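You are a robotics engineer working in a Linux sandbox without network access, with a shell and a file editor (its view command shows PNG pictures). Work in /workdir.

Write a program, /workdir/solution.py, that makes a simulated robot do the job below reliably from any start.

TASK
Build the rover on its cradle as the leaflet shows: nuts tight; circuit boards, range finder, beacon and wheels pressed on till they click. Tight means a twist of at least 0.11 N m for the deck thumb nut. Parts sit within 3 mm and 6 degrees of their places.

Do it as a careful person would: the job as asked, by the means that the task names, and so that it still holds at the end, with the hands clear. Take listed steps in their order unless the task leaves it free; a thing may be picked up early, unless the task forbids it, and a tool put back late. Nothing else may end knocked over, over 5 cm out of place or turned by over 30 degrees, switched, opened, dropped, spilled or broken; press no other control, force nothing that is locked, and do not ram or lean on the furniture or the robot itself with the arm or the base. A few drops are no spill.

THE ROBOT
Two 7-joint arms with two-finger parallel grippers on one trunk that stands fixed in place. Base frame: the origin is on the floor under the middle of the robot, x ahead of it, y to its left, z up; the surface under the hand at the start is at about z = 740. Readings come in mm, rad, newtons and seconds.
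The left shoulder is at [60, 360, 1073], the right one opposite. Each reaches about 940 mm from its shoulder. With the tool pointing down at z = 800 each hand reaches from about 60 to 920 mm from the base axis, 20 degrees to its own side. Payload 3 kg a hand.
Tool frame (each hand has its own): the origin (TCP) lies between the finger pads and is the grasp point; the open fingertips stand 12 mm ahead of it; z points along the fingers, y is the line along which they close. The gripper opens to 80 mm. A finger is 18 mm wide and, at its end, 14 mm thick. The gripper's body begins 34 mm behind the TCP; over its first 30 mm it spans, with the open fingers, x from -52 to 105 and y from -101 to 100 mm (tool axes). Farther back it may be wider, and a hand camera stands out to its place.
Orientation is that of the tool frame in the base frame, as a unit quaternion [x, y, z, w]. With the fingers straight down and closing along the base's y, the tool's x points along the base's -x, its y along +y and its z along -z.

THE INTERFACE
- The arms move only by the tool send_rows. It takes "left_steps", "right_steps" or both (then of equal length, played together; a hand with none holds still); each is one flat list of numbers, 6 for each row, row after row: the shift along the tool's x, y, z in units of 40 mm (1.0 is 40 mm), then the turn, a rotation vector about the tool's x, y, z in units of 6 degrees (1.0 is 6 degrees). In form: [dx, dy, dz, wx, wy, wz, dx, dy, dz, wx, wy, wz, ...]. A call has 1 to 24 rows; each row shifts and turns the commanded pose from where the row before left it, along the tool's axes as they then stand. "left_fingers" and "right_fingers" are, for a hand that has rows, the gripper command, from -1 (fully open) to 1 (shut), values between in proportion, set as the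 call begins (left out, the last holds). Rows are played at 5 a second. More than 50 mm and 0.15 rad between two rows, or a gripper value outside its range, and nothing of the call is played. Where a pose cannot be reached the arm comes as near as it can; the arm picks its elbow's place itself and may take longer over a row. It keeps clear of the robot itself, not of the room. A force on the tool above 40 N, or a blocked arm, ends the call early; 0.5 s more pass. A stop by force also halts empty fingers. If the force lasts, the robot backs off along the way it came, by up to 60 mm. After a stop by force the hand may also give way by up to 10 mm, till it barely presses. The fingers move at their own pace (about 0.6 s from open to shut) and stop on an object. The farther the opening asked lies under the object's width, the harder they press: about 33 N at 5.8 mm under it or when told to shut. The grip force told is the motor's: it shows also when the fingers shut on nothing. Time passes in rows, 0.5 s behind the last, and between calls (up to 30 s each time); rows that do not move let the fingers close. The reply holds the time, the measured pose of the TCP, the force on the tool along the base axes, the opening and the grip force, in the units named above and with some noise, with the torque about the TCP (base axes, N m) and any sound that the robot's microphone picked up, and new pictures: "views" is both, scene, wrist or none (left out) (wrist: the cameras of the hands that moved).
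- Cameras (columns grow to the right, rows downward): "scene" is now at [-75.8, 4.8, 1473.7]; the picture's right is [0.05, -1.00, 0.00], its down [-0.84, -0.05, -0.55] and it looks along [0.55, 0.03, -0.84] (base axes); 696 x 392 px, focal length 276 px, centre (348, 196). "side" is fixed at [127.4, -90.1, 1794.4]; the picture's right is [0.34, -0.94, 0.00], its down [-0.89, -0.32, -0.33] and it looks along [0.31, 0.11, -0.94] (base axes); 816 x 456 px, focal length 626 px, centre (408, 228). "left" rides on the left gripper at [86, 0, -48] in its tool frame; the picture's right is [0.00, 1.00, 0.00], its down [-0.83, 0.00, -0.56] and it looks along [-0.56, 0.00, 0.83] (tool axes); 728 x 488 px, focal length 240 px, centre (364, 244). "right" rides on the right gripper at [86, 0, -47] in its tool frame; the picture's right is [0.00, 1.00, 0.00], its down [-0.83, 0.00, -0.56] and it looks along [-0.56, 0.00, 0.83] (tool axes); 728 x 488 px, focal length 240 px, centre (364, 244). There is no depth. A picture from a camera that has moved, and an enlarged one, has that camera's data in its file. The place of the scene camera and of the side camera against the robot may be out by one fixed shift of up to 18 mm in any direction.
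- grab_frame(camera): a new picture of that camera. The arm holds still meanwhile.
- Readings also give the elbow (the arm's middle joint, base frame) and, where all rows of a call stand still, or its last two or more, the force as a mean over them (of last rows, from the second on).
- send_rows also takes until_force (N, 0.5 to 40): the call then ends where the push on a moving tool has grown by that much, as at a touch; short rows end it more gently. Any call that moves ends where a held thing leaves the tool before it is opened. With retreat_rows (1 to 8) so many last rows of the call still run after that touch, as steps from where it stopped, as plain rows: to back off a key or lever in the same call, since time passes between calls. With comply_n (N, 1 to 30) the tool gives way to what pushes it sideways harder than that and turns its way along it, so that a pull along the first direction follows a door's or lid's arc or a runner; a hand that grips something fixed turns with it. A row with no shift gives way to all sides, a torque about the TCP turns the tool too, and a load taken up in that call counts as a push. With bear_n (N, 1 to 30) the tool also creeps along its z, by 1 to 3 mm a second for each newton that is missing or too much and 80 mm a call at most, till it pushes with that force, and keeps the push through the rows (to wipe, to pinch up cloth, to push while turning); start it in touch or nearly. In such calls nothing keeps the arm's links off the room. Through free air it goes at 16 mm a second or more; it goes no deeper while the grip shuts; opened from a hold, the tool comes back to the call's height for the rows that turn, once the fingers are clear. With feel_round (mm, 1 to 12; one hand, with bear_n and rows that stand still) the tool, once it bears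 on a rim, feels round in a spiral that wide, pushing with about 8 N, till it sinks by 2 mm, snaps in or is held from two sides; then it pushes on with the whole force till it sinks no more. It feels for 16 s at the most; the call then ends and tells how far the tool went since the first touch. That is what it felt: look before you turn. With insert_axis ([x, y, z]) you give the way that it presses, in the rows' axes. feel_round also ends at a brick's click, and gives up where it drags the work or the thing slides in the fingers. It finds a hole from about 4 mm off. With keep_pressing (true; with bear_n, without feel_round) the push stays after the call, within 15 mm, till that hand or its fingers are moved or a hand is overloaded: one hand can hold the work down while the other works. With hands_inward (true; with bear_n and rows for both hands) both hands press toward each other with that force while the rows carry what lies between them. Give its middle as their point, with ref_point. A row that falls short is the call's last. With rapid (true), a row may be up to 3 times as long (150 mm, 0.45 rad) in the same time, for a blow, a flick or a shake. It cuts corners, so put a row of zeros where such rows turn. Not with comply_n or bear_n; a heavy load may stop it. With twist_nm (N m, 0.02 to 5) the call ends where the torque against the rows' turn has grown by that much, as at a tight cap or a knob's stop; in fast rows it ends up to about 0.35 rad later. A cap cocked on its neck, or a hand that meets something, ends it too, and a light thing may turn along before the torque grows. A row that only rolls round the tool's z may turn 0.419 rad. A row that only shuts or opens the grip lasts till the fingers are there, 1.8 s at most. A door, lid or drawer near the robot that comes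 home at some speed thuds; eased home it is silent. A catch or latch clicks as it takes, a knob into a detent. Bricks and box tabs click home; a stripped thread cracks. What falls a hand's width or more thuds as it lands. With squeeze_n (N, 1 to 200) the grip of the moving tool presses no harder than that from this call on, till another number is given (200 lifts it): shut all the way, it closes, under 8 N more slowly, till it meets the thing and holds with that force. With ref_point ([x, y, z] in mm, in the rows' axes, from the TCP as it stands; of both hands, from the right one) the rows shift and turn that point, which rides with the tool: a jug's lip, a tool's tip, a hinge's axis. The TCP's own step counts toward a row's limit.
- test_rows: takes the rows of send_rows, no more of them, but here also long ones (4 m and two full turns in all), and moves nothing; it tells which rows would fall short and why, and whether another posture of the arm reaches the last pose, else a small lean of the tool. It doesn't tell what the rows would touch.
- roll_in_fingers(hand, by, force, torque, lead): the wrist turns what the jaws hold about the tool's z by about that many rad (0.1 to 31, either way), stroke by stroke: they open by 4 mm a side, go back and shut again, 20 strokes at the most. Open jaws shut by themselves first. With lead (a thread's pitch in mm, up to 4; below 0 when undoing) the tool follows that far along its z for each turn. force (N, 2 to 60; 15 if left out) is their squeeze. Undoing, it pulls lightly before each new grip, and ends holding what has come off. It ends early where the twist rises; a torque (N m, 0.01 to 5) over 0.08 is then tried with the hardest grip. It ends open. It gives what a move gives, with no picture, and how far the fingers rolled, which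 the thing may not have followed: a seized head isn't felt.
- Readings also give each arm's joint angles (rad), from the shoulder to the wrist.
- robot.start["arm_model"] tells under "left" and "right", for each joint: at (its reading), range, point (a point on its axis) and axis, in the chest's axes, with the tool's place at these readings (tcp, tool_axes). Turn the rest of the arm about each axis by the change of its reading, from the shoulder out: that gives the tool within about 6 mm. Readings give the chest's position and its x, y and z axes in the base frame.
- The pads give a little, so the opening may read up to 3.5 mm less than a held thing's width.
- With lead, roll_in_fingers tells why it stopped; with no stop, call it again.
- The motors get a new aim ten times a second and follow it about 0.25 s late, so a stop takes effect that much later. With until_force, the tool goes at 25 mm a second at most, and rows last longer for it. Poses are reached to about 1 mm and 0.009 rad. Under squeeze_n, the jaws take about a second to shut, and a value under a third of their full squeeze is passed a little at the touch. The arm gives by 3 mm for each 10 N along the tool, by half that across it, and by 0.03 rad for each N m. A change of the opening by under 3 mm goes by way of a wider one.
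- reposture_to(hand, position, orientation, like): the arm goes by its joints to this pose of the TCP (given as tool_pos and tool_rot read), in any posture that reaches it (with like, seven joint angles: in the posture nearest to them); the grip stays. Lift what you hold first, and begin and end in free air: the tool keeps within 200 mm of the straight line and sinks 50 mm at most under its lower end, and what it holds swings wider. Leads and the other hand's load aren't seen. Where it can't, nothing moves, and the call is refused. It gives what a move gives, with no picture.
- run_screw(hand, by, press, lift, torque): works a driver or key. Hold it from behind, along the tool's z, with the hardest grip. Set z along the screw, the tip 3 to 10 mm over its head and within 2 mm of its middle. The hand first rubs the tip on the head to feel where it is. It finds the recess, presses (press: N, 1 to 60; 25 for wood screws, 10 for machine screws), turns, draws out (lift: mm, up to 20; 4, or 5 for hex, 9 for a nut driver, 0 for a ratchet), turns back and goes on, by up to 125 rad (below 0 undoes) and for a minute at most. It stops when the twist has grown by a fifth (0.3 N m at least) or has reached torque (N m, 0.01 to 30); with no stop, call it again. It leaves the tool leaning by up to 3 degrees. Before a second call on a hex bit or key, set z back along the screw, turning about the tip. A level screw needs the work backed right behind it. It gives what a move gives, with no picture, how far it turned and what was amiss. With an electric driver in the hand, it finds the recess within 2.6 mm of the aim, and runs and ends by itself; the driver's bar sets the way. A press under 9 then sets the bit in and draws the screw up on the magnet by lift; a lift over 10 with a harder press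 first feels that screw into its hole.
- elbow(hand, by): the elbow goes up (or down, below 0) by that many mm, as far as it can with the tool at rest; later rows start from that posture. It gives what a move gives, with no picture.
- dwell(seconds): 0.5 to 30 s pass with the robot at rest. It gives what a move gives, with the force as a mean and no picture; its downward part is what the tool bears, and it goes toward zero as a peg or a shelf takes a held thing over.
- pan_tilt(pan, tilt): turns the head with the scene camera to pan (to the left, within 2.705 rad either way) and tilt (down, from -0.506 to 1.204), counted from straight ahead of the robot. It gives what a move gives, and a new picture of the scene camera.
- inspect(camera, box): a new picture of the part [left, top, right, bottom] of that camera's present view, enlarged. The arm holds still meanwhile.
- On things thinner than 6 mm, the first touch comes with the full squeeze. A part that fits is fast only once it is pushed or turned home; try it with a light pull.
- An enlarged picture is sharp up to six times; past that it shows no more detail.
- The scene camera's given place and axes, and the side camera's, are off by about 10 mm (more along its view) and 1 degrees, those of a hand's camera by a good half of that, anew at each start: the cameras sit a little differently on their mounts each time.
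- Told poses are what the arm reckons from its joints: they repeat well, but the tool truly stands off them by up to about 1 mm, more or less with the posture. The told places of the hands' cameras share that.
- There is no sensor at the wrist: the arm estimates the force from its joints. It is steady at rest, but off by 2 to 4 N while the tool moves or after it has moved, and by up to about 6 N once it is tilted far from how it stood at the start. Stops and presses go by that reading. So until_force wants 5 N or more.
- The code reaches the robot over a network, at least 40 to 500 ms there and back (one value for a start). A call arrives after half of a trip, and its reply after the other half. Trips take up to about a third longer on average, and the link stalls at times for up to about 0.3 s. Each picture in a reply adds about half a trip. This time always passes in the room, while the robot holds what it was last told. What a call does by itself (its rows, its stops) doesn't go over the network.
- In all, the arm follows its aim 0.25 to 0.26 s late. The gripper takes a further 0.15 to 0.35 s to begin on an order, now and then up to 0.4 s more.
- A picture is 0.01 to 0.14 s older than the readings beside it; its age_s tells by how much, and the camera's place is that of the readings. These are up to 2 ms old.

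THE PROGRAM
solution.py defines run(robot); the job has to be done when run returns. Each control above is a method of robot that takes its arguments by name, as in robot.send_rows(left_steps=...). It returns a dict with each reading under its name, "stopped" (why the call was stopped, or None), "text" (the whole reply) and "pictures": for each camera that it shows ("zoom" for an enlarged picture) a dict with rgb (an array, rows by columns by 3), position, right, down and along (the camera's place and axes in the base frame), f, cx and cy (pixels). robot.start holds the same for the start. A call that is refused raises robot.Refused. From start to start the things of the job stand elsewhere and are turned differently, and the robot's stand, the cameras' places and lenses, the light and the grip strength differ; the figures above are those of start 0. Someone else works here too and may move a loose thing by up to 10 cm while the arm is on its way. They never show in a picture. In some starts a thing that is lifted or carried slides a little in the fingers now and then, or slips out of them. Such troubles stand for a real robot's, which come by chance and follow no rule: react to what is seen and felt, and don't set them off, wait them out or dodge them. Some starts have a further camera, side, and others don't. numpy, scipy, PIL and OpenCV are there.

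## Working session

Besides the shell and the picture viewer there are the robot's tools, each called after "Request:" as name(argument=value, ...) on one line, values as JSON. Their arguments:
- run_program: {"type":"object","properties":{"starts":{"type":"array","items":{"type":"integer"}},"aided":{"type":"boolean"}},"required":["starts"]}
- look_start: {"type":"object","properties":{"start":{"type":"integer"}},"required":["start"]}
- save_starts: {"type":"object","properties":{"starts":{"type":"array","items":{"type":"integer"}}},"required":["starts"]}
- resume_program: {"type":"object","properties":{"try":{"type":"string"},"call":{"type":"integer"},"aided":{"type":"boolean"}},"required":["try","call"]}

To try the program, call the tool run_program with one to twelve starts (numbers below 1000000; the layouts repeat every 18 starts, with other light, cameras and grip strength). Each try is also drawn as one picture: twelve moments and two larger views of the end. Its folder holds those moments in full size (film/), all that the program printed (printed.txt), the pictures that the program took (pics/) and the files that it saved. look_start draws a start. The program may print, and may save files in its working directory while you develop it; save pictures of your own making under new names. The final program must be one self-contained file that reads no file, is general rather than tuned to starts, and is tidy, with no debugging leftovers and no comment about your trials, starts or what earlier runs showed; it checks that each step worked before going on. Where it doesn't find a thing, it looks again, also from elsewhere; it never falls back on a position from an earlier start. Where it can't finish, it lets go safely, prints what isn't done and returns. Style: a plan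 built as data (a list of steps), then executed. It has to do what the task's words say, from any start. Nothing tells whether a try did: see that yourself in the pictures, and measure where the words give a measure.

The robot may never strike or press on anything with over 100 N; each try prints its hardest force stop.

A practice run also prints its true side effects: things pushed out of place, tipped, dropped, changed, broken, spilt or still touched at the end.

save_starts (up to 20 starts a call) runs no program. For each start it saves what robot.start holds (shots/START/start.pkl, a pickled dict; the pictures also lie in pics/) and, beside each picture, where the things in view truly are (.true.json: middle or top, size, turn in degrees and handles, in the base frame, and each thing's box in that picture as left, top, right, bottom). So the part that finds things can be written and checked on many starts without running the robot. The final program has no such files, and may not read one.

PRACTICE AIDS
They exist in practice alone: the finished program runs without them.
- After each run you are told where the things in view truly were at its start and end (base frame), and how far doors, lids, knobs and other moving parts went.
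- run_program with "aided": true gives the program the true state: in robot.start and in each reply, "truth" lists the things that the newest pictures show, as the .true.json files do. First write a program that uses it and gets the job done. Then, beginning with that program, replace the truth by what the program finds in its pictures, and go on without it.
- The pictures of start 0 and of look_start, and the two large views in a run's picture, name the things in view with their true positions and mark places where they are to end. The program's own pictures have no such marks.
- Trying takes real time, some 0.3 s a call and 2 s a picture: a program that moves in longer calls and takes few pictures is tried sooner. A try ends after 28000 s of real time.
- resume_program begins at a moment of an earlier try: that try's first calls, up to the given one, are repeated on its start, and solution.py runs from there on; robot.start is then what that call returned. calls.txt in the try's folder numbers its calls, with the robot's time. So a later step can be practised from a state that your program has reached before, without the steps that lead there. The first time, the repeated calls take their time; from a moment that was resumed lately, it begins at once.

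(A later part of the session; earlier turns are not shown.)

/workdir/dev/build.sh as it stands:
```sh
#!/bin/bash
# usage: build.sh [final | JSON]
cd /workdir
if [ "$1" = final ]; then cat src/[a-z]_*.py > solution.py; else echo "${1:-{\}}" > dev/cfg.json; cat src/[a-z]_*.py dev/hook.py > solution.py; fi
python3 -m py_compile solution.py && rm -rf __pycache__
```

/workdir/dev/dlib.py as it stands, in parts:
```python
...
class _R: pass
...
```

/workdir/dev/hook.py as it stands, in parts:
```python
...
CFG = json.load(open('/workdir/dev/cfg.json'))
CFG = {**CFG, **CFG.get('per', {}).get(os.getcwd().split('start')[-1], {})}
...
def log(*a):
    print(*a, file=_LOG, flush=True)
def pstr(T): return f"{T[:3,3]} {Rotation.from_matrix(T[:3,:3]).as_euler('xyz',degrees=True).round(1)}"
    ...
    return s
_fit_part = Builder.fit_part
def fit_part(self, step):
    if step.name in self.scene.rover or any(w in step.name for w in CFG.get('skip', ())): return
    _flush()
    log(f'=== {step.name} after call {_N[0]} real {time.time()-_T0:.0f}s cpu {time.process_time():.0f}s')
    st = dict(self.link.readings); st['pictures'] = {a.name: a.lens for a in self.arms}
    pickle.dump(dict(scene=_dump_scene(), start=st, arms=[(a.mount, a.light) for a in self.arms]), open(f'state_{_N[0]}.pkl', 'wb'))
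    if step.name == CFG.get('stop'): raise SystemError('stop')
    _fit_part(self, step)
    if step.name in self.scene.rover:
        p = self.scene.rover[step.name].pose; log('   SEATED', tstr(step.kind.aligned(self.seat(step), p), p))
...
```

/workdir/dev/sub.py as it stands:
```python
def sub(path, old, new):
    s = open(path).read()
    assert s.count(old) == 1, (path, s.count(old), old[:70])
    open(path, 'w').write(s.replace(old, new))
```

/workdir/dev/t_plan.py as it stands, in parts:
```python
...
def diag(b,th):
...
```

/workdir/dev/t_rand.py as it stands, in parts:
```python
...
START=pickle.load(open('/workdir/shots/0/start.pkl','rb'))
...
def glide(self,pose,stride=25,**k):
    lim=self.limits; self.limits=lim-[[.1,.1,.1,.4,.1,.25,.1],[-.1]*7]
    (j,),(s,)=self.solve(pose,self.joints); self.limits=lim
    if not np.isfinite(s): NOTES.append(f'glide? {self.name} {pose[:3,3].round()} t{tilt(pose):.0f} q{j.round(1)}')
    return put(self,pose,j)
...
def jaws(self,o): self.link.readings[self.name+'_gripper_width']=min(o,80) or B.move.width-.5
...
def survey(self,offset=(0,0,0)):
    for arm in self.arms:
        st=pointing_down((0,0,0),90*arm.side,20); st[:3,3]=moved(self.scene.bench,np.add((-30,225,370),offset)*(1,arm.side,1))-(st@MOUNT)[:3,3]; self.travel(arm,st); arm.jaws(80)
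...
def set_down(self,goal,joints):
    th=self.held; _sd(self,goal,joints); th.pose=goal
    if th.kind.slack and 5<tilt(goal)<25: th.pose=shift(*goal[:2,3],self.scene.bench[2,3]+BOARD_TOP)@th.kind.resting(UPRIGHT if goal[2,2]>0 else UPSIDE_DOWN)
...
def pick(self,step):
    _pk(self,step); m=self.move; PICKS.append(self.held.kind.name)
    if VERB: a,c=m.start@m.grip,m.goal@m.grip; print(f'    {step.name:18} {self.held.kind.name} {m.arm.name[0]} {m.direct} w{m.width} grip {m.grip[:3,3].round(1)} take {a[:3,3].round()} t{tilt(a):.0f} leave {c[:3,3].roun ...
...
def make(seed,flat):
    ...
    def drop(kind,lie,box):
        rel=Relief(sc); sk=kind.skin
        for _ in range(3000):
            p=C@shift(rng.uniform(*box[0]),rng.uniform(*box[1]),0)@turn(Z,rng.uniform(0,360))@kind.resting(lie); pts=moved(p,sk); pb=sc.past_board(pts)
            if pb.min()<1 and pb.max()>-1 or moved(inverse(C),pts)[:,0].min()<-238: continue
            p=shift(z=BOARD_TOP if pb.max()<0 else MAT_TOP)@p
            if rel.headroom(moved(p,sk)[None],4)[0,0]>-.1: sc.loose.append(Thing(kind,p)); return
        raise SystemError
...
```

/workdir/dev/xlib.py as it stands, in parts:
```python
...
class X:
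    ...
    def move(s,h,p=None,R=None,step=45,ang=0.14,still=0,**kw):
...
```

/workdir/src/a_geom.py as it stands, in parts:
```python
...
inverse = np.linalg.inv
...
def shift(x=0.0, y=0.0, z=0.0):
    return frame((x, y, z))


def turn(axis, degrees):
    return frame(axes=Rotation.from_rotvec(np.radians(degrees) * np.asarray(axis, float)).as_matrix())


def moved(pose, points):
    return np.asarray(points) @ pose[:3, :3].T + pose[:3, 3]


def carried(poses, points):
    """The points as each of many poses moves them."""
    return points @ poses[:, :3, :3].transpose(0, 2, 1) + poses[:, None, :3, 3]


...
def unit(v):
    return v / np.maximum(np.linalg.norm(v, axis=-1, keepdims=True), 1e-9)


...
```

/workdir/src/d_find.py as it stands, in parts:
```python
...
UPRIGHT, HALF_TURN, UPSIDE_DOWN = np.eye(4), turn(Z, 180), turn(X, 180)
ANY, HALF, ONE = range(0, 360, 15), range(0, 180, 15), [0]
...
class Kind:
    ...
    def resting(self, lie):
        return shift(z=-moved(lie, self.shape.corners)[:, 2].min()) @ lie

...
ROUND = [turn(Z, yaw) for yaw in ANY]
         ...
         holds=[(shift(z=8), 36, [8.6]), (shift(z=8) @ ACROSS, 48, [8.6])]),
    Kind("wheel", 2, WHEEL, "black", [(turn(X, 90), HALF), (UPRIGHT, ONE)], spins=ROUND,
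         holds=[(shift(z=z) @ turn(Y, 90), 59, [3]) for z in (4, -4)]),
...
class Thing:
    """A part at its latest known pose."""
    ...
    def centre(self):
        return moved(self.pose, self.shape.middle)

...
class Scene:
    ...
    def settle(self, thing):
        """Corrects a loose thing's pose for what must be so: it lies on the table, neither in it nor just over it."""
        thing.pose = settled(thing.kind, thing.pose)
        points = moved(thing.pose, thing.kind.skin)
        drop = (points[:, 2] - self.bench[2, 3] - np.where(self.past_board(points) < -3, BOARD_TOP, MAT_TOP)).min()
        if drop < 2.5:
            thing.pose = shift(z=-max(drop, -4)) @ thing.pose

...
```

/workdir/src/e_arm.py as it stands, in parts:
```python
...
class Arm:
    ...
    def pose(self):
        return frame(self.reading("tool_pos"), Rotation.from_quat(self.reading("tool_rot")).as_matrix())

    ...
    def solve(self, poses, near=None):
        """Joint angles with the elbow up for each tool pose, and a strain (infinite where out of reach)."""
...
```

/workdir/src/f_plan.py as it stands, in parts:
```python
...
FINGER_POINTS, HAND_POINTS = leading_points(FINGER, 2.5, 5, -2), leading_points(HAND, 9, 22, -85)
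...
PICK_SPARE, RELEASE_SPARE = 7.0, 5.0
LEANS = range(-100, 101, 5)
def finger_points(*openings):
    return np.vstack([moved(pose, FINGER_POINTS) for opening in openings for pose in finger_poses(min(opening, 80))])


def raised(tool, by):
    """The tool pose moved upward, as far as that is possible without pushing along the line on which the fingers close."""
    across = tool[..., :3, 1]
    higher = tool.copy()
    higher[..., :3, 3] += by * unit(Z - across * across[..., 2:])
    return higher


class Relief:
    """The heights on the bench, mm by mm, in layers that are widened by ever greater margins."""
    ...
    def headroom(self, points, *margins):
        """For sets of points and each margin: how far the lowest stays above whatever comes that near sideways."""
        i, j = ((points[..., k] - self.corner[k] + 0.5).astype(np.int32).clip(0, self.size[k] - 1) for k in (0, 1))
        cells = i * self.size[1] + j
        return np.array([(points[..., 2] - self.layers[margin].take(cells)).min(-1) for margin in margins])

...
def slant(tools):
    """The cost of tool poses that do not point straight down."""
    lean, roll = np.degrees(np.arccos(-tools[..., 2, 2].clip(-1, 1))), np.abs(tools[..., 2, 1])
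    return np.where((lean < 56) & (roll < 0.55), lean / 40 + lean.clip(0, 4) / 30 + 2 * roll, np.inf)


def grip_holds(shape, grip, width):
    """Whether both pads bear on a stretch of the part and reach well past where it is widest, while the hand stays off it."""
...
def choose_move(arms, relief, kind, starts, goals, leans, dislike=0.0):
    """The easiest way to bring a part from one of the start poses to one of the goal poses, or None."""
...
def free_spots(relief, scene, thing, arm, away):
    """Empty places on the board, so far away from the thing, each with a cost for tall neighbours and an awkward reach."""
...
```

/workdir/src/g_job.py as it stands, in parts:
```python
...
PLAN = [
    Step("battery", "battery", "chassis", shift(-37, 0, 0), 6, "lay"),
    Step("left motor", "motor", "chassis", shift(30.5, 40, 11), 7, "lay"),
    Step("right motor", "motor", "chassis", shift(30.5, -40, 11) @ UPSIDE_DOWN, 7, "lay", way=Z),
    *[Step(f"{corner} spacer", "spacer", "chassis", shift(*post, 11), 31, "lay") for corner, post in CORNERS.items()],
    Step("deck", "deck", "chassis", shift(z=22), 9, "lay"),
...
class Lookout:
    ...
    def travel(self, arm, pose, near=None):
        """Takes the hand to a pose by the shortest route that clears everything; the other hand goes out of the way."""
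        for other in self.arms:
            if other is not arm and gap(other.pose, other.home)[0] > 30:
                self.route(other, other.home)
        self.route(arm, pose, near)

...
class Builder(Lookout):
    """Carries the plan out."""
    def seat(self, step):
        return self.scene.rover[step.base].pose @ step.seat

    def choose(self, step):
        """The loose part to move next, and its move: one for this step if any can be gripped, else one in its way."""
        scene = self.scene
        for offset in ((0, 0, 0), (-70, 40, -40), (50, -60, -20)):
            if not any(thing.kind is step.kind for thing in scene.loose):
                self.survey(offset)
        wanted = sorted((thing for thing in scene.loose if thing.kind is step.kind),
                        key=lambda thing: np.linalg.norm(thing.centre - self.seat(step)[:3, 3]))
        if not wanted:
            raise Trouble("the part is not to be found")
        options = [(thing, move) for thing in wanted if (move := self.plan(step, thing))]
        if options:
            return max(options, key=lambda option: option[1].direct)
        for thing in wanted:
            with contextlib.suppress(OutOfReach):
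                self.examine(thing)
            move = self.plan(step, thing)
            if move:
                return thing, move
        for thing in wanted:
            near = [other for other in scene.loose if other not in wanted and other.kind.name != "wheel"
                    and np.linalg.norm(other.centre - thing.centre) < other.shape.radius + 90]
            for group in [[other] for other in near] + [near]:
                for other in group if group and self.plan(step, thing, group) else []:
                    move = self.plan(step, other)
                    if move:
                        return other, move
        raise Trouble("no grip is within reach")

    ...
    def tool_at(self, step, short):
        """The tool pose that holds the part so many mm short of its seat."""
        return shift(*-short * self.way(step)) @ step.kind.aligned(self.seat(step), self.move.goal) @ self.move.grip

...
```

```bash
cd /workdir; python3 - <<'EOF'
exec(open('dev/sub.py').read())
G,D,F='src/g_job.py','src/d_find.py','src/f_plan.py'
sub(D,'[(turn(X, 90), HALF), (UPRIGHT, ONE)], spins=ROUND,','[(turn(Y, -90), HALF), (UPRIGHT, ONE)], spins=ROUND,')
sub(G,'''if other not in wanted and other.kind.name != "wheel"
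                    and np''','''if other not in wanted
                    and np''')
EOF
cat > dev/diag.py <<'EOF'
# diag.py seed flat kind
import sys
seed,flat,name=int(sys.argv[1]),float(sys.argv[2]),sys.argv[3]
__name__='x'; exec(open('/workdir/dev/t_rand.py').read())
rb=_R(); rb.start=START; b=B=Builder(rb); b.scene=sc=make(seed,flat)
for st in PLAN:
    if st.name==name: break
    th=min((t for t in sc.loose if t.kind is st.kind),key=lambda t:np.linalg.norm(t.centre-b.seat(st)[:3,3])); th.pose=b.seat(st); sc.loose.remove(th); sc.rover[st.name]=th
for th in [t for t in sc.loose if t.kind is st.kind]:
    kind=th.kind; rel=Relief(b.scene,[th]); out=[]; print(pstr(th.pose))
    for hold,w,ds in kind.holds:
        for flip,lean,d in itertools.product((UPRIGHT,HALF_TURN),LEANS,ds):
            g=hold@flip@turn(Y,180+lean)@shift(z=-d)
            if not grip_holds(kind.shape,g,w): continue
            T=th.pose@kind.spins@g; T=T[np.isfinite(slant(T))]
            if not len(T): continue
            f=rel.headroom(carried(T,finger_points(w,w+PICK_SPARE)),1)[0]; h=rel.headroom(carried(T,HAND_POINTS),3)[0]
            out+=[(min(a-.6,(c-2)/3),a,c,lean,d,w,t) for a,c,t in zip(f,h,T)]
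    out.sort(key=lambda o:-o[0])
    for o in out[:6]: print('      f %.1f h %.1f lean %d d %.1f w %d'%o[1:6],pstr(o[6]),[(round(a.solve(o[6])[1][0],1),round(a.solve(raised(o[6],60))[1][0],1)) for a in b.arms])
    i,j=(th.centre[:2]-rel.corner).astype(int); im=((Relief(b.scene).layers[1][max(i-170,0):i+170,j-170:j+170]-735)*3).clip(0,255).astype(np.uint8); im=cv2.applyColorMap(im,cv2.COLORMAP_TURBO)
    for p in moved(out[0][6],np.vstack([finger_points(out[0][5]+10),HAND_POINTS[HAND_POINTS[:,2]>-60]])): cv2.circle(im,(int(p[1]-rel.corner[1]-j+170),int(p[0]-rel.corner[0]-max(i-170,0))),0,(255,255,255))
    cv2.imwrite('v/t.png',cv2.resize(im[::-1,::-1],None,fx=2,fy=2))
EOF
python3 dev/diag.py 4 0.5 shield; (V=1 python3 dev/t_rand.py 11 11 0.5 | grep -i "wheel\|picks") & V=1 python3 dev/t_rand.py 2 2 0.5 | grep -i "wheel\|picks"; wait
```

```text
[ 794.26 -456.53  733.8 ] [ 0.    0.   80.56]
      f -1.9 h 27.6 lean 0 d 12.5 w 54 [ 794.26 -456.53  758.3 ] [180.     0.   -99.44] [(np.float64(inf), np.float64(inf)), (np.float64(0.0), np.float64(0.0))]
      f -2.4 h 16.3 lean -5 d 12.5 w 54 [ 794.08 -457.6   758.25] [-180.      5.    -99.44] [(np.float64(inf), np.float64(inf)), (np.float64(0.0), np.float64(0.0))]
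      f -2.4 h 39.8 lean 5 d 12.5 w 54 [ 794.44 -455.45  758.25] [180.    -5.   -99.44] [(np.float64(inf), np.float64(inf)), (np.float64(0.0), np.float64(0.0))]
      f -2.4 h -6.0 lean 5 d 12.5 w 54 [ 794.08 -457.6   758.25] [180.    -5.    80.56] [(np.float64(inf), np.float64(inf)), (np.float64(0.1), np.float64(0.1))]
      f -2.9 h 4.7 lean -10 d 12.5 w 54 [ 793.91 -458.67  758.11] [-180.     10.    -99.44] [(np.float64(inf), np.float64(inf)), (np.float64(0.0), np.float64(0.0))]
      f -2.9 h 42.1 lean 10 d 12.5 w 54 [ 794.62 -454.38  758.11] [-180.    -10.    -99.44] [(np.float64(inf), np.float64(inf)), (np.float64(0.0), np.float64(0.0))]
    left wheel         wheel r True w59 grip [3. 0. 4.] take [ 740. -154.  780.] t0 leave [731.  68. 790.] t0
    right wheel        wheel l False w59 grip [ 2.3 -0.  -5.9] take [721. 102. 763.] t50 leave [ 566. -256.  780.] t40
    right wheel        wheel r True w59 grip [ 3. -0.  4.] take [ 573. -263.  780.] t0 leave [731. -69. 790.] t0
2 ok [680.   0.] picks 22 31s
    left wheel         wheel r False w59 grip [ 2.3 -0.  -5.9] take [465.  96. 763.] t50 leave [404. 174. 780.] t40
    left wheel         wheel l True w59 grip [3. 0. 4.] take [397. 168. 780.] t0 leave [531.  68. 790.] t0
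    right wheel        wheel r False w59 grip [ 2.3 -0.  -5.9] take [ 503. -206.  763.] t50 leave [ 540. -286.  780.] t40
    right wheel        wheel r True w59 grip [ 3. -0.  4.] take [ 540. -276.  780.] t0 leave [531. -68. 790.] t0
11 ok [480.   0.] picks 21 35s
```

View /workdir/v/t.png

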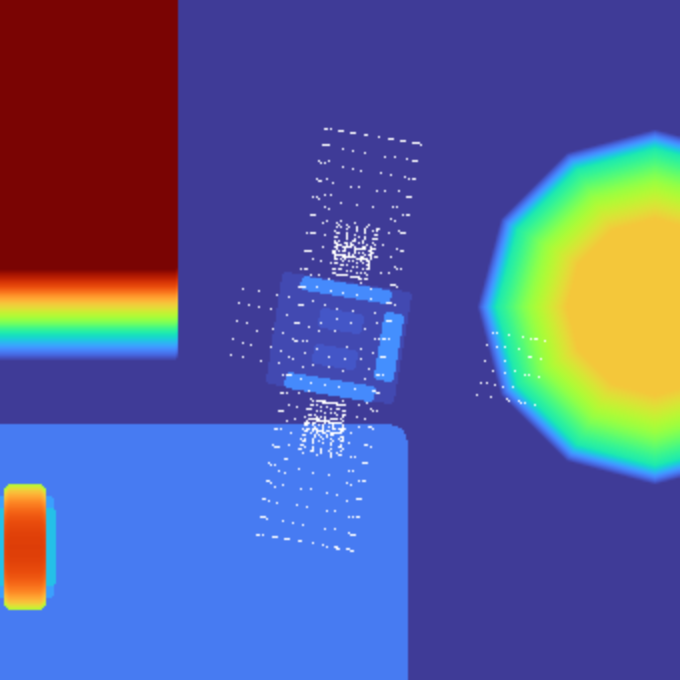

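```bash
cd /workdir; python3 - <<'EOF'
exec(open('dev/sub.py').read())
sub('dev/t_rand.py',"sc.loose.append(Thing(kind,p)); return","sc.loose.append(Thing(kind,shift(z=6*(kind.name=='shield'))@p)); return")
sub('dev/hook.py',"""    _fit_part(self, step)
""","""    if step.name in CFG.get('topple', {}): topple(self, step, CFG['topple'][step.name])
    _fit_part(self, step)
""")
sub('dev/hook.py',"""_fit_part = Builder.fit_part
""","""def topple(self, step, up):
    kind = step.kind
    def plan(step, thing, *a):
        self.scene.settle(thing); relief = Relief(self.scene, [thing])
        spots, costs = free_spots(relief, self.scene, thing, self.arms[int(self.seat(step)[1, 3] < 0)], 40)
        goals = np.array([shift(*s) @ kind.resting(turn(Z, y) @ (UPRIGHT if up else UPSIDE_DOWN)) for s in spots for y in range(0, 360, 45)])
        return choose_move(self.arms, relief, kind, thing.pose @ kind.spins, goals, LEANS, np.repeat(costs, 8))
    self.plan = plan
    self.pick(step); self.set_down(self.move.goal, self.move.goal_joints); del self.plan
    log('   TOPPLED', up, pstr(self.move.goal)); self.survey()
_insert = Builder.insert; _DROPPED = set()
def insert(self, step):
    if step.name in CFG.get('drop', {}) and step.name not in _DROPPED:
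        _DROPPED.add(step.name); arm = self.move.arm; d = CFG['drop'][step.name]
        if d == 'seat': self.travel(arm, raised(self.tool_at(step, step.depth + 5), 45), self.move.goal_joints)
        else: arm.glide(shift(*d) @ arm.pose)
        log('   DROPPED', d); arm.jaws(80); arm.jaws(0)
    _insert(self, step)
Builder.insert = insert
_wwr = wrong_way_round
def wrong_way_round(view, wheel):
    r = _wwr(view, wheel); log('   wheel side', 'FLIP' if r else 'kept', 'eye', unit(moved(inverse(wheel), view.camera[:3, 3]))[2].round(2)); return r
_fit_part = Builder.fit_part
""")
EOF
dev/build.sh '{"per":{"147":{"topple":{"left wheel":1,"right wheel":0}},"151":{"topple":{"left wheel":0,"right wheel":1}},"160":{"drop":{"left wheel":[0,0,0],"right wheel":[-15,10,20]}},"152":{"drop":{"left wheel":[-40,30,20],"right wheel":"seat"}},"159":{"drop":{"left wheel":"seat","right wheel":[0,-6,10]}}}}'
(nohup nice python3 dev/t_rand.py 100 220 0.1 > v/rand1.txt 2>&1 &)
```

```text
(no output)
```

Request:
run_program(starts=[144,145,146,154,155,156,161,147,151,160,152,159])

```text
start 144: the program ran to its end; ended at 1461 s after 471 calls; force stops 0; side effects: none; picture: runs/019_start144/film.png
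truly, at the start (base frame, mm): gear motor middle [432.0, 156.0, 759.0], turned 87.0 degrees; gear motor middle [432.0, -156.0, 759.0], turned 93.0 degrees; battery pack middle [477.0, -234.0, 757.0], turned 169.0 degrees; deck spacer middle [319.0, 352.0, 746.0], turned -175.0 degrees; deck spacer middle [380.0, 305.0, 759.0], turned -37.0 degrees; deck spacer middle [322.0, 301.0, 759.0], turned -17.0 degrees; deck spacer middle [598.0, 347.0, 751.0], turned -179.0 degrees; rover deck middle [490.0, 262.0, 764.0], turned -90.0 degrees; deck thumb nut middle [492.0, -102.0, 754.0], turned 12.0 degrees; deck thumb nut middle [253.0, -28.0, 746.0], turned -141.0 degrees; deck thumb nut middle [576.0, -353.0, 750.0], turned -10.0 degrees; deck thumb nut middle [351.0, -89.0, 754.0], turned -149.0 degrees; rover controller middle [433.0, -436.0, 749.0], turned 55.0 degrees; motor shield middle [287.0, -134.0, 753.0], turned 159.0 degrees; range finder middle [272.0, 366.0, 761.0], turned -135.0 degrees; rover beacon middle [395.0, 97.0, 765.0], turned -116.0 degrees
truly, at the end (base frame, mm): gear motor middle [508.0, 49.0, 787.0], turned 90.0 degrees; gear motor middle [508.0, -45.0, 787.0], turned 89.0 degrees; battery pack middle [441.0, 2.0, 785.0], turned -90.0 degrees; deck spacer middle [402.0, -39.0, 787.0], turned 91.0 degrees; deck spacer middle [554.0, -38.0, 787.0], turned -58.0 degrees; deck spacer middle [402.0, 41.0, 787.0], turned -51.0 degrees; deck spacer middle [553.0, 42.0, 787.0], turned 151.0 degrees; rover deck middle [478.0, 2.0, 805.0], turned -90.0 degrees; deck thumb nut middle [554.0, 42.0, 807.0], turned -21.0 degrees; deck thumb nut middle [402.0, 41.0, 807.0], turned 145.0 degrees; deck thumb nut middle [402.0, -39.0, 807.0], turned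 -157.0 degrees; deck thumb nut middle [554.0, -38.0, 807.0], turned 158.0 degrees; rover controller middle [478.0, 2.0, 816.0], turned -90.0 degrees; motor shield middle [474.0, 2.0, 828.0], turned -91.0 degrees; range finder middle [411.0, 2.0, 823.0], turned -90.0 degrees; rover beacon middle [544.0, 2.0, 819.0], turned -120.0 degrees
410 a place is out of reach;

start 145: the program ran to its end; ended at 1301 s after 446 calls; force stops 0; side effects: none; picture: runs/019_start145/film.png
truly, at the start (base frame, mm): gear motor middle [632.0, 106.0, 759.0], turned 88.0 degrees; gear motor middle [632.0, -205.0, 759.0], turned 92.0 degrees; battery pack middle [677.0, -257.0, 757.0], turned 5.0 degrees; deck spacer middle [488.0, 329.0, 751.0], turned 58.0 degrees; deck spacer middle [544.0, 101.0, 759.0], turned 86.0 degrees; deck spacer middle [812.0, 8.0, 751.0], turned -31.0 degrees; deck spacer middle [463.0, -101.0, 751.0], turned 118.0 degrees; rover deck middle [690.0, 212.0, 764.0], turned -90.0 degrees; deck thumb nut middle [633.0, -429.0, 746.0], turned -167.0 degrees; deck thumb nut middle [747.0, -260.0, 754.0], turned -85.0 degrees; deck thumb nut middle [482.0, -210.0, 754.0], turned 129.0 degrees; deck thumb nut middle [483.0, -285.0, 754.0], turned -24.0 degrees; rover controller middle [552.0, -466.0, 749.0], turned -81.0 degrees; motor shield middle [533.0, -95.0, 759.0], turned 179.0 degrees; range finder middle [586.0, 43.0, 769.0], turned 95.0 degrees; rover beacon middle [553.0, 210.0, 765.0], turned 86.0 degrees
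truly, at the end (base frame, mm): gear motor middle [710.0, -4.0, 787.0], turned 90.0 degrees; gear motor middle [709.0, -98.0, 787.0], turned 89.0 degrees; battery pack middle [642.0, -51.0, 785.0], turned -90.0 degrees; deck spacer middle [603.0, -91.0, 787.0], turned 29.0 degrees; deck spacer middle [756.0, -11.0, 787.0], turned 135.0 degrees; deck spacer middle [603.0, -10.0, 787.0], turned -31.0 degrees; deck spacer middle [755.0, -91.0, 787.0], turned 117.0 degrees; rover deck middle [680.0, -51.0, 805.0], turned -90.0 degrees; deck thumb nut middle [755.0, -91.0, 807.0], turned -169.0 degrees; deck thumb nut middle [755.0, -11.0, 807.0], turned -97.0 degrees; deck thumb nut middle [603.0, -11.0, 807.0], turned 127.0 degrees; deck thumb nut middle [603.0, -91.0, 807.0], turned -40.0 degrees; rover controller middle [680.0, -51.0, 816.0], turned -90.0 degrees; motor shield middle [676.0, -51.0, 828.0], turned -90.0 degrees; range finder middle [612.0, -51.0, 823.0], turned -89.0 degrees; rover beacon middle [746.0, -51.0, 819.0], turned 72.0 degrees

start 146: the program ran to its end; ended at 2998 s after 1062 calls; force stops 0; side effects: rover beacon on the floor; picture: runs/019_start146/film.png
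truly, at the start (base frame, mm): gear motor middle [581.0, 6.0, 759.0], turned 78.0 degrees; gear motor middle [582.0, -305.0, 759.0], turned 102.0 degrees; battery pack middle [757.0, -468.0, 756.0], turned 146.0 degrees; deck spacer middle [684.0, 236.0, 751.0], turned -134.0 degrees; deck spacer middle [407.0, -180.0, 751.0], turned -4.0 degrees; deck spacer middle [552.0, -260.0, 759.0], turned -118.0 degrees; deck spacer middle [400.0, -2.0, 751.0], turned -156.0 degrees; rover deck middle [640.0, 112.0, 764.0], turned -90.0 degrees; deck thumb nut middle [535.0, -398.0, 754.0], turned 115.0 degrees; deck thumb nut middle [403.0, -97.0, 746.0], turned -98.0 degrees; deck thumb nut middle [432.0, -426.0, 754.0], turned -174.0 degrees; deck thumb nut middle [589.0, -401.0, 754.0], turned 166.0 degrees; rover controller middle [488.0, -561.0, 749.0], turned -139.0 degrees; motor shield middle [649.0, -505.0, 753.0], turned 79.0 degrees; range finder middle [505.0, 87.0, 757.0], turned -146.0 degrees; rover beacon middle [432.0, -244.0, 765.0], turned 0.0 degrees
truly, at the end (base frame, mm): gear motor middle [659.0, -105.0, 787.0], turned 53.0 degrees; gear motor middle [659.0, -199.0, 787.0], turned 127.0 degrees; battery pack middle [592.0, -152.0, 785.0], turned -90.0 degrees; deck spacer middle [553.0, -192.0, 787.0], turned -166.0 degrees; deck spacer middle [705.0, -192.0, 787.0], turned -6.0 degrees; deck spacer middle [705.0, -112.0, 787.0], turned -151.0 degrees; deck spacer middle [553.0, -113.0, 787.0], turned 168.0 degrees; rover deck middle [629.0, -152.0, 805.0], turned -90.0 degrees; deck thumb nut middle [553.0, -112.0, 807.0], turned 113.0 degrees; deck thumb nut middle [705.0, -112.0, 807.0], turned -160.0 degrees; deck thumb nut middle [553.0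, -192.0, 807.0], turned 170.0 degrees; deck thumb nut middle [705.0, -192.0, 807.0], turned 143.0 degrees; rover controller middle [629.0, -152.0, 816.0], turned -90.0 degrees; motor shield middle [625.0, -152.0, 828.0], turned -90.0 degrees; range finder middle [504.0, 86.0, 757.0], turned -146.0 degrees; rover beacon middle [474.0, 197.0, 10.0], turned -128.0 degrees
344 the part is not where it was; 402 the part is not to be found; 444 the part is not to be found; 500 the part is not to be found; 542 the part is not to be found; 584 the part is not to be found; 640 the part is not to be found; 682 the part is not to be found; 724 the part is not to be found; 780 the part is not to be found; 822 the part is not to be found; 864 the part is not to be found; 920 the part is not to be found; 962 the part is not to be found; 1004 the part is not to be found; 1060 the part is not to be found; Not done (the part is not to be found): beacon, range finder, left wheel, right wheel

start 154: the program ran to its end; ended at 1526 s after 472 calls; force stops 0; side effects: none; picture: runs/019_start154/film.png
truly, at the start (base frame, mm): gear motor middle [581.0, 156.0, 759.0], turned 81.0 degrees; gear motor middle [582.0, -155.0, 759.0], turned 99.0 degrees; battery pack middle [781.0, -315.0, 754.0], turned -51.0 degrees; deck spacer middle [682.0, 109.0, 759.0], turned 160.0 degrees; deck spacer middle [742.0, 66.0, 759.0], turned -107.0 degrees; deck spacer middle [515.0, 93.0, 759.0], turned 90.0 degrees; deck spacer middle [764.0, 187.0, 746.0], turned -92.0 degrees; rover deck middle [636.0, 274.0, 764.0], turned 83.0 degrees; deck thumb nut middle [483.0, 120.0, 754.0], turned 45.0 degrees; deck thumb nut middle [613.0, 110.0, 754.0], turned -165.0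 degrees; deck thumb nut middle [571.0, 86.0, 754.0], turned -19.0 degrees; deck thumb nut middle [640.0, -274.0, 754.0], turned -102.0 degrees; rover controller middle [640.0, -382.0, 753.0], turned -146.0 degrees; motor shield middle [506.0, -384.0, 749.0], turned 101.0 degrees; range finder middle [437.0, -115.0, 769.0], turned -1.0 degrees; rover beacon middle [529.0, -112.0, 765.0], turned -21.0 degrees
truly, at the end (base frame, mm): gear motor middle [659.0, 48.0, 787.0], turned 90.0 degrees; gear motor middle [658.0, -46.0, 787.0], turned 89.0 degrees; battery pack middle [591.0, 1.0, 785.0], turned -90.0 degrees; deck spacer middle [703.0, -40.0, 787.0], turned 88.0 degrees; deck spacer middle [704.0, 40.0, 787.0], turned -104.0 degrees; deck spacer middle [552.0, 41.0, 787.0], turned 45.0 degrees; deck spacer middle [551.0, -39.0, 787.0], turned 48.0 degrees; rover deck middle [628.0, 1.0, 805.0], turned -90.0 degrees; deck thumb nut middle [552.0, 41.0, 807.0], turned 11.0 degrees; deck thumb nut middle [704.0, 41.0, 807.0], turned 159.0 degrees; deck thumb nut middle [704.0, -39.0, 807.0], turned -64.0 degrees; deck thumb nut middle [552.0, -39.0, 807.0], turned -113.0 degrees; rover controller middle [628.0, 1.0, 816.0], turned -90.0 degrees; motor shield middle [624.0, 1.0, 828.0], turned -90.0 degrees; range finder middle [560.0, 1.0, 823.0], turned -90.0 degrees; rover beacon middle [694.0, 1.0, 819.0], turned -21.0 degrees

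start 155: the program ran to its end; ended at 1437 s after 492 calls; force stops 0; side effects: none; picture: runs/019_start155/film.png
truly, at the start (base frame, mm): gear motor middle [432.0, 156.0, 759.0], turned 77.0 degrees; gear motor middle [432.0, -156.0, 759.0], turned 103.0 degrees; battery pack middle [554.0, -221.0, 757.0], turned 44.0 degrees; deck spacer middle [557.0, 188.0, 759.0], turned 100.0 degrees; deck spacer middle [364.0, 191.0, 759.0], turned -88.0 degrees; deck spacer middle [265.0, -7.0, 751.0], turned 96.0 degrees; deck spacer middle [299.0, -98.0, 759.0], turned 99.0 degrees; rover deck middle [490.0, 262.0, 764.0], turned -90.0 degrees; deck thumb nut middle [311.0, -129.0, 754.0], turned -70.0 degrees; deck thumb nut middle [404.0, -78.0, 754.0], turned 13.0 degrees; deck thumb nut middle [251.0, -268.0, 746.0], turned -76.0 degrees; deck thumb nut middle [605.0, -358.0, 746.0], turned -178.0 degrees; rover controller middle [447.0, -252.0, 757.0], turned 85.0 degrees; motor shield middle [471.0, -445.0, 749.0], turned 131.0 degrees; range finder middle [596.0, 37.0, 769.0], turned -89.0 degrees; rover beacon middle [321.0, 124.0, 765.0], turned 10.0 degrees
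truly, at the end (base frame, mm): gear motor middle [510.0, 46.0, 787.0], turned 90.0 degrees; gear motor middle [510.0, -48.0, 787.0], turned 90.0 degrees; battery pack middle [443.0, -1.0, 785.0], turned -90.0 degrees; deck spacer middle [556.0, 39.0, 787.0], turned 49.0 degrees; deck spacer middle [404.0, -42.0, 787.0], turned -110.0 degrees; deck spacer middle [403.0, 38.0, 787.0], turned 96.0 degrees; deck spacer middle [556.0, -41.0, 787.0], turned 130.0 degrees; rover deck middle [480.0, -2.0, 805.0], turned -90.0 degrees; deck thumb nut middle [556.0, -41.0, 807.0], turned -112.0 degrees; deck thumb nut middle [556.0, 39.0, 807.0], turned -7.0 degrees; deck thumb nut middle [404.0, -42.0, 807.0], turned -99.0 degrees; deck thumb nut middle [404.0, 38.0, 807.0], turned -139.0 degrees; rover controller middle [480.0, -2.0, 816.0], turned -90.0 degrees; motor shield middle [476.0, -2.0, 828.0], turned -90.0 degrees; range finder middle [412.0, -1.0, 823.0], turned -90.0 degrees; rover beacon middle [546.0, -2.0, 819.0], turned 11.0 degrees
57 tool; the commanded pose is now the measured one; 344 tool; the commanded pose is now the measured one; 457 a place is out of reach;

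start 156: the program ran to its end; ended at 1415 s after 478 calls; force stops 0; side effects: none; picture: runs/019_start156/film.png
truly, at the start (base frame, mm): gear motor middle [481.0, 106.0, 759.0], turned 76.0 degrees; gear motor middle [482.0, -205.0, 759.0], turned 103.0 degrees; battery pack middle [622.0, -265.0, 757.0], turned -131.0 degrees; deck spacer middle [405.0, -2.0, 759.0], turned 85.0 degrees; deck spacer middle [413.0, 90.0, 759.0], turned 161.0 degrees; deck spacer middle [303.0, 205.0, 751.0], turned -122.0 degrees; deck spacer middle [640.0, 127.0, 759.0], turned -28.0 degrees; rover deck middle [540.0, 212.0, 764.0], turned -90.0 degrees; deck thumb nut middle [611.0, 36.0, 754.0], turned 60.0 degrees; deck thumb nut middle [433.0, -479.0, 746.0], turned -171.0 degrees; deck thumb nut middle [425.0, -403.0, 750.0], turned 6.0 degrees; deck thumb nut middle [329.0, -456.0, 746.0], turned 167.0 degrees; rover controller middle [372.0, -163.0, 757.0], turned -68.0 degrees; motor shield middle [636.0, -375.0, 756.0], turned 28.0 degrees; range finder middle [313.0, -39.0, 761.0], turned -124.0 degrees; rover beacon middle [423.0, -261.0, 765.0], turned 37.0 degrees
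truly, at the end (base frame, mm): gear motor middle [561.0, -4.0, 787.0], turned 89.0 degrees; gear motor middle [561.0, -98.0, 787.0], turned 90.0 degrees; battery pack middle [493.0, -51.0, 785.0], turned -90.0 degrees; deck spacer middle [605.0, -91.0, 787.0], turned 81.0 degrees; deck spacer middle [454.0, -11.0, 787.0], turned 146.0 degrees; deck spacer middle [454.0, -91.0, 787.0], turned -96.0 degrees; deck spacer middle [606.0, -11.0, 787.0], turned -50.0 degrees; rover deck middle [530.0, -52.0, 805.0], turned -90.0 degrees; deck thumb nut middle [606.0, -11.0, 807.0], turned 25.0 degrees; deck thumb nut middle [606.0, -91.0, 807.0], turned -157.0 degrees; deck thumb nut middle [454.0, -11.0, 807.0], turned 22.0 degrees; deck thumb nut middle [454.0, -91.0, 807.0], turned -175.0 degrees; rover controller middle [530.0, -52.0, 816.0], turned -90.0 degrees; motor shield middle [526.0, -52.0, 828.0], turned -90.0 degrees; range finder middle [463.0, -51.0, 823.0], turned -90.0 degrees; rover beacon middle [596.0, -52.0, 819.0], turned 51.0 degrees
259 as refused: it found no way there; nothing moved;

start 161: the program ran to its end; ended at 1243 s after 430 calls; force stops 0; side effects: none; picture: runs/019_start161/film.png
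truly, at the start (base frame, mm): gear motor middle [581.0, 6.0, 759.0], turned 87.0 degrees; gear motor middle [582.0, -305.0, 759.0], turned 93.0 degrees; battery pack middle [611.0, -383.0, 757.0], turned 8.0 degrees; deck spacer middle [555.0, -59.0, 759.0], turned 138.0 degrees; deck spacer middle [474.0, 13.0, 759.0], turned 92.0 degrees; deck spacer middle [404.0, -173.0, 751.0], turned 93.0 degrees; deck spacer middle [417.0, 164.0, 751.0], turned -23.0 degrees; rover deck middle [640.0, 112.0, 764.0], turned -90.0 degrees; deck thumb nut middle [605.0, -246.0, 754.0], turned 131.0 degrees; deck thumb nut middle [502.0, -439.0, 754.0], turned -2.0 degrees; deck thumb nut middle [679.0, -244.0, 754.0], turned 101.0 degrees; deck thumb nut middle [488.0, -519.0, 746.0], turned -57.0 degrees; rover controller middle [647.0, -541.0, 749.0], turned 0.0 degrees; motor shield middle [424.0, -273.0, 753.0], turned 178.0 degrees; range finder middle [464.0, 189.0, 769.0], turned 64.0 degrees; rover beacon middle [652.0, -42.0, 765.0], turned 130.0 degrees
truly, at the end (base frame, mm): gear motor middle [660.0, -104.0, 787.0], turned 90.0 degrees; gear motor middle [661.0, -198.0, 787.0], turned 90.0 degrees; battery pack middle [593.0, -152.0, 785.0], turned -89.0 degrees; deck spacer middle [705.0, -110.0, 787.0], turned 173.0 degrees; deck spacer middle [553.0, -112.0, 787.0], turned 60.0 degrees; deck spacer middle [706.0, -190.0, 787.0], turned 81.0 degrees; deck spacer middle [554.0, -192.0, 787.0], turned 3.0 degrees; rover deck middle [629.0, -151.0, 805.0], turned -89.0 degrees; deck thumb nut middle [706.0, -190.0, 807.0], turned 101.0 degrees; deck thumb nut middle [553.0, -112.0, 807.0], turned -6.0 degrees; deck thumb nut middle [705.0, -110.0, 807.0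], turned 83.0 degrees; deck thumb nut middle [554.0, -192.0, 807.0], turned -54.0 degrees; rover controller middle [629.0, -151.0, 816.0], turned -89.0 degrees; motor shield middle [625.0, -151.0, 828.0], turned -89.0 degrees; range finder middle [562.0, -151.0, 823.0], turned -90.0 degrees; rover beacon middle [695.0, -150.0, 819.0], turned -177.0 degrees

start 147: the program ran to its end; ended at 515 s after 315 calls; force stops 0; side effects: none; picture: runs/019_start147/film.png
truly, at the start (base frame, mm): gear motor middle [631.0, 156.0, 759.0], turned 84.0 degrees; gear motor middle [632.0, -155.0, 759.0], turned 97.0 degrees; battery pack middle [717.0, -383.0, 749.0], turned 11.0 degrees; deck spacer middle [458.0, 175.0, 751.0], turned 82.0 degrees; deck spacer middle [497.0, 297.0, 759.0], turned 10.0 degrees; deck spacer middle [602.0, 352.0, 746.0], turned 2.0 degrees; deck spacer middle [482.0, -9.0, 759.0], turned 50.0 degrees; rover deck middle [752.0, 305.0, 763.0], turned 103.0 degrees; deck thumb nut middle [623.0, -385.0, 746.0], turned 156.0 degrees; deck thumb nut middle [462.0, -242.0, 746.0], turned -20.0 degrees; deck thumb nut middle [835.0, -287.0, 746.0], turned -155.0 degrees; deck thumb nut middle [626.0, -200.0, 754.0], turned -59.0 degrees; rover controller middle [743.0, -222.0, 757.0], turned -21.0 degrees; motor shield middle [474.0, -297.0, 755.0], turned -84.0 degrees; range finder middle [531.0, -68.0, 769.0], turned 163.0 degrees; rover beacon middle [499.0, -168.0, 765.0], turned 28.0 degrees
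truly, at the end (base frame, mm): gear motor middle [709.0, 285.0, 770.0], turned -178.0 degrees; gear motor middle [616.0, 146.0, 774.0], turned 43.0 degrees; battery pack middle [644.0, 296.0, 769.0], turned -67.0 degrees; deck spacer middle [458.0, 175.0, 751.0], turned 82.0 degrees; deck spacer middle [497.0, 297.0, 759.0], turned 10.0 degrees; deck spacer middle [602.0, 352.0, 746.0], turned 2.0 degrees; deck spacer middle [482.0, -9.0, 759.0], turned 50.0 degrees; rover deck middle [752.0, 308.0, 764.0], turned 104.0 degrees; deck thumb nut middle [623.0, -385.0, 746.0], turned 156.0 degrees; deck thumb nut middle [462.0, -242.0, 746.0], turned -20.0 degrees; deck thumb nut middle [835.0, -287.0, 746.0], turned -155.0 degrees; deck thumb nut middle [626.0, -200.0, 754.0], turned -59.0 degrees; rover controller middle [743.0, -222.0, 757.0], turned -21.0 degrees; motor shield middle [474.0, -297.0, 755.0], turned -84.0 degrees; range finder middle [532.0, -68.0, 769.0], turned 163.0 degrees; rover beacon middle [499.0, -168.0, 765.0], turned 28.0 degrees
52 the part has moved; 79 the part is not home; 82 the part is not where it was; 312 the part could not be brought to its place; Not done (the part could not be brought to its place): left motor, right motor, rear left spacer, rear right spacer, front left spacer, front right spacer, deck, rear left nut, rear right nut, front left nut, front right nut, controller, shield, beacon, range finder, left wheel, right wheel

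start 151: the program ran to its end; ended at 1291 s after 404 calls; force stops 0; side effects: none; picture: runs/019_start151/film.png
truly, at the start (base frame, mm): gear motor middle [581.0, 156.0, 759.0], turned 78.0 degrees; gear motor middle [582.0, -155.0, 759.0], turned 101.0 degrees; battery pack middle [665.0, -271.0, 757.0], turned -166.0 degrees; deck spacer middle [417.0, 4.0, 746.0], turned 89.0 degrees; deck spacer middle [568.0, 223.0, 759.0], turned 136.0 degrees; deck spacer middle [476.0, 384.0, 751.0], turned 169.0 degrees; deck spacer middle [767.0, -12.0, 751.0], turned -134.0 degrees; rover deck middle [693.0, 292.0, 764.0], turned 81.0 degrees; deck thumb nut middle [517.0, -365.0, 746.0], turned -2.0 degrees; deck thumb nut middle [408.0, -246.0, 746.0], turned 30.0 degrees; deck thumb nut middle [544.0, -79.0, 754.0], turned 140.0 degrees; deck thumb nut middle [506.0, 15.0, 754.0], turned 94.0 degrees; rover controller middle [812.0, -307.0, 749.0], turned -172.0 degrees; motor shield middle [651.0, -391.0, 749.0], turned 154.0 degrees; range finder middle [575.0, -252.0, 769.0], turned 150.0 degrees; rover beacon middle [447.0, -93.0, 765.0], turned 6.0 degrees
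truly, at the end (base frame, mm): gear motor middle [657.0, 46.0, 787.0], turned 52.0 degrees; gear motor middle [656.0, -47.0, 787.0], turned 127.0 degrees; battery pack middle [589.0, 0.0, 785.0], turned -91.0 degrees; deck spacer middle [550.0, 41.0, 787.0], turned -151.0 degrees; deck spacer middle [702.0, -41.0, 787.0], turned 124.0 degrees; deck spacer middle [550.0, -40.0, 787.0], turned 133.0 degrees; deck spacer middle [702.0, 39.0, 787.0], turned -136.0 degrees; rover deck middle [626.0, 0.0, 805.0], turned -91.0 degrees; deck thumb nut middle [550.0, 40.0, 807.0], turned 9.0 degrees; deck thumb nut middle [702.0, -41.0, 807.0], turned -22.0 degrees; deck thumb nut middle [702.0, 39.0, 807.0], turned 112.0 degrees; deck thumb nut middle [550.0, -40.0, 807.0], turned 20.0 degrees; rover controller middle [626.0, 0.0, 816.0], turned -91.0 degrees; motor shield middle [622.0, 0.0, 828.0], turned -91.0 degrees; range finder middle [558.0, 0.0, 823.0], turned -91.0 degrees; rover beacon middle [692.0, -1.0, 819.0], turned -12.0 degrees
402 no grip is within reach; Not done (no grip is within reach): left wheel, right wheel

start 160: the program ran to its end; ended at 1861 s after 625 calls; force stops 0; side effects: none; picture: runs/019_start160/film.png
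truly, at the start (base frame, mm): gear motor middle [531.0, 106.0, 759.0], turned 89.0 degrees; gear motor middle [532.0, -206.0, 759.0], turned 90.0 degrees; battery pack middle [559.0, -278.0, 757.0], turned 143.0 degrees; deck spacer middle [349.0, 205.0, 751.0], turned -130.0 degrees; deck spacer middle [386.0, -101.0, 759.0], turned -72.0 degrees; deck spacer middle [713.0, 32.0, 746.0], turned -103.0 degrees; deck spacer middle [550.0, 66.0, 759.0], turned -58.0 degrees; rover deck middle [590.0, 212.0, 764.0], turned -90.0 degrees; deck thumb nut middle [372.0, 1.0, 748.0], turned -153.0 degrees; deck thumb nut middle [641.0, -403.0, 750.0], turned -113.0 degrees; deck thumb nut middle [457.0, -32.0, 754.0], turned -70.0 degrees; deck thumb nut middle [390.0, -181.0, 754.0], turned -67.0 degrees; rover controller middle [412.0, -251.0, 757.0], turned 141.0 degrees; motor shield middle [466.0, -503.0, 749.0], turned -112.0 degrees; range finder middle [635.0, -142.0, 769.0], turned 81.0 degrees; rover beacon middle [450.0, 57.0, 765.0], turned 0.0 degrees
truly, at the end (base frame, mm): gear motor middle [604.0, -7.0, 787.0], turned 90.0 degrees; gear motor middle [603.0, -101.0, 787.0], turned 89.0 degrees; battery pack middle [536.0, -54.0, 785.0], turned -90.0 degrees; deck spacer middle [497.0, -14.0, 787.0], turned -127.0 degrees; deck spacer middle [649.0, -95.0, 787.0], turned -108.0 degrees; deck spacer middle [497.0, -93.0, 787.0], turned -91.0 degrees; deck spacer middle [649.0, -15.0, 787.0], turned -69.0 degrees; rover deck middle [573.0, -54.0, 805.0], turned -91.0 degrees; deck thumb nut middle [497.0, -14.0, 807.0], turned -144.0 degrees; deck thumb nut middle [497.0, -94.0, 807.0], turned 170.0 degrees; deck thumb nut middle [649.0, -14.0, 807.0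], turned -97.0 degrees; deck thumb nut middle [649.0, -94.0, 807.0], turned -110.0 degrees; rover controller middle [573.0, -54.0, 816.0], turned -91.0 degrees; motor shield middle [569.0, -54.0, 828.0], turned -91.0 degrees; range finder middle [506.0, -53.0, 823.0], turned -91.0 degrees; rover beacon middle [639.0, -55.0, 819.0], turned -17.0 degrees
60 tool; the commanded pose is now the measured one; 318 tool; the commanded pose is now the measured one; 320 the part is not where it was; 508 the part has slipped out; 578 the part has slipped out; 582 the part is not where it was;

start 152: the program ran to its end; ended at 1615 s after 534 calls; force stops 0; side effects: none; picture: runs/019_start152/film.png
truly, at the start (base frame, mm): gear motor middle [531.0, 106.0, 759.0], turned 82.0 degrees; gear motor middle [532.0, -205.0, 759.0], turned 97.0 degrees; battery pack middle [600.0, -290.0, 757.0], turned 74.0 degrees; deck spacer middle [443.0, 303.0, 751.0], turned 156.0 degrees; deck spacer middle [369.0, 5.0, 751.0], turned 97.0 degrees; deck spacer middle [369.0, -21.0, 746.0], turned 90.0 degrees; deck spacer middle [691.0, 129.0, 759.0], turned -49.0 degrees; rover deck middle [607.0, 230.0, 764.0], turned 75.0 degrees; deck thumb nut middle [498.0, 41.0, 754.0], turned 119.0 degrees; deck thumb nut middle [407.0, -290.0, 754.0], turned -80.0 degrees; deck thumb nut middle [369.0, -165.0, 746.0], turned -163.0 degrees; deck thumb nut middle [388.0, -243.0, 754.0], turned -88.0 degrees; rover controller middle [600.0, -436.0, 749.0], turned -163.0 degrees; motor shield middle [502.0, -347.0, 757.0], turned 21.0 degrees; range finder middle [575.0, -148.0, 769.0], turned -124.0 degrees; rover beacon middle [393.0, 194.0, 765.0], turned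 123.0 degrees
truly, at the end (base frame, mm): gear motor middle [605.0, -4.0, 787.0], turned 90.0 degrees; gear motor middle [606.0, -98.0, 787.0], turned 90.0 degrees; battery pack middle [539.0, -51.0, 785.0], turned -89.0 degrees; deck spacer middle [499.0, -92.0, 787.0], turned 122.0 degrees; deck spacer middle [652.0, -91.0, 787.0], turned 25.0 degrees; deck spacer middle [498.0, -12.0, 787.0], turned -165.0 degrees; deck spacer middle [650.0, -10.0, 787.0], turned -66.0 degrees; rover deck middle [575.0, -51.0, 805.0], turned -90.0 degrees; deck thumb nut middle [651.0, -10.0, 807.0], turned 89.0 degrees; deck thumb nut middle [500.0, -92.0, 807.0], turned -101.0 degrees; deck thumb nut middle [652.0, -90.0, 807.0], turned 148.0 degrees; deck thumb nut middle [499.0, -12.0, 807.0], turned -94.0 degrees; rover controller middle [575.0, -51.0, 816.0], turned -90.0 degrees; motor shield middle [571.0, -51.0, 828.0], turned -90.0 degrees; range finder middle [508.0, -52.0, 823.0], turned -90.0 degrees; rover beacon middle [641.0, -51.0, 819.0], turned 108.0 degrees
417 the part has slipped out; 421 the part is not where it was; 502 the part has slipped out;

start 159: the program ran to its end; ended at 1611 s after 513 calls; force stops 0; side effects: none; picture: runs/019_start159/film.png
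truly, at the start (base frame, mm): gear motor middle [531.0, 156.0, 759.0], turned 91.0 degrees; gear motor middle [532.0, -155.0, 759.0], turned 90.0 degrees; battery pack middle [497.0, -388.0, 749.0], turned -171.0 degrees; deck spacer middle [389.0, 327.0, 759.0], turned 47.0 degrees; deck spacer middle [474.0, 259.0, 759.0], turned 134.0 degrees; deck spacer middle [646.0, 77.0, 759.0], turned -180.0 degrees; deck spacer middle [689.0, 107.0, 759.0], turned 161.0 degrees; rover deck middle [590.0, 262.0, 764.0], turned -90.0 degrees; deck thumb nut middle [553.0, -79.0, 754.0], turned 11.0 degrees; deck thumb nut middle [442.0, -100.0, 754.0], turned 114.0 degrees; deck thumb nut middle [610.0, -102.0, 754.0], turned 104.0 degrees; deck thumb nut middle [611.0, -194.0, 754.0], turned 95.0 degrees; rover controller middle [386.0, -226.0, 757.0], turned 10.0 degrees; motor shield middle [569.0, -261.0, 757.0], turned -131.0 degrees; range finder middle [358.0, -12.0, 749.0], turned -124.0 degrees; rover beacon middle [499.0, -206.0, 765.0], turned 52.0 degrees
truly, at the end (base frame, mm): gear motor middle [610.0, 44.0, 787.0], turned 90.0 degrees; gear motor middle [611.0, -50.0, 787.0], turned 89.0 degrees; battery pack middle [543.0, -2.0, 785.0], turned -90.0 degrees; deck spacer middle [505.0, -43.0, 787.0], turned 90.0 degrees; deck spacer middle [504.0, 38.0, 787.0], turned 124.0 degrees; deck spacer middle [656.0, 37.0, 787.0], turned 111.0 degrees; deck spacer middle [657.0, -42.0, 787.0], turned 167.0 degrees; rover deck middle [581.0, -2.0, 805.0], turned -90.0 degrees; deck thumb nut middle [656.0, -42.0, 807.0], turned -24.0 degrees; deck thumb nut middle [504.0, 37.0, 807.0], turned 83.0 degrees; deck thumb nut middle [656.0, 38.0, 807.0], turned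 72.0 degrees; deck thumb nut middle [504.0, -43.0, 807.0], turned 68.0 degrees; rover controller middle [581.0, -2.0, 816.0], turned -90.0 degrees; motor shield middle [577.0, -2.0, 828.0], turned -90.0 degrees; range finder middle [513.0, -2.0, 823.0], turned -90.0 degrees; rover beacon middle [647.0, -3.0, 819.0], turned 63.0 degrees
433 the part has slipped out; 482 the part has slipped out;
```

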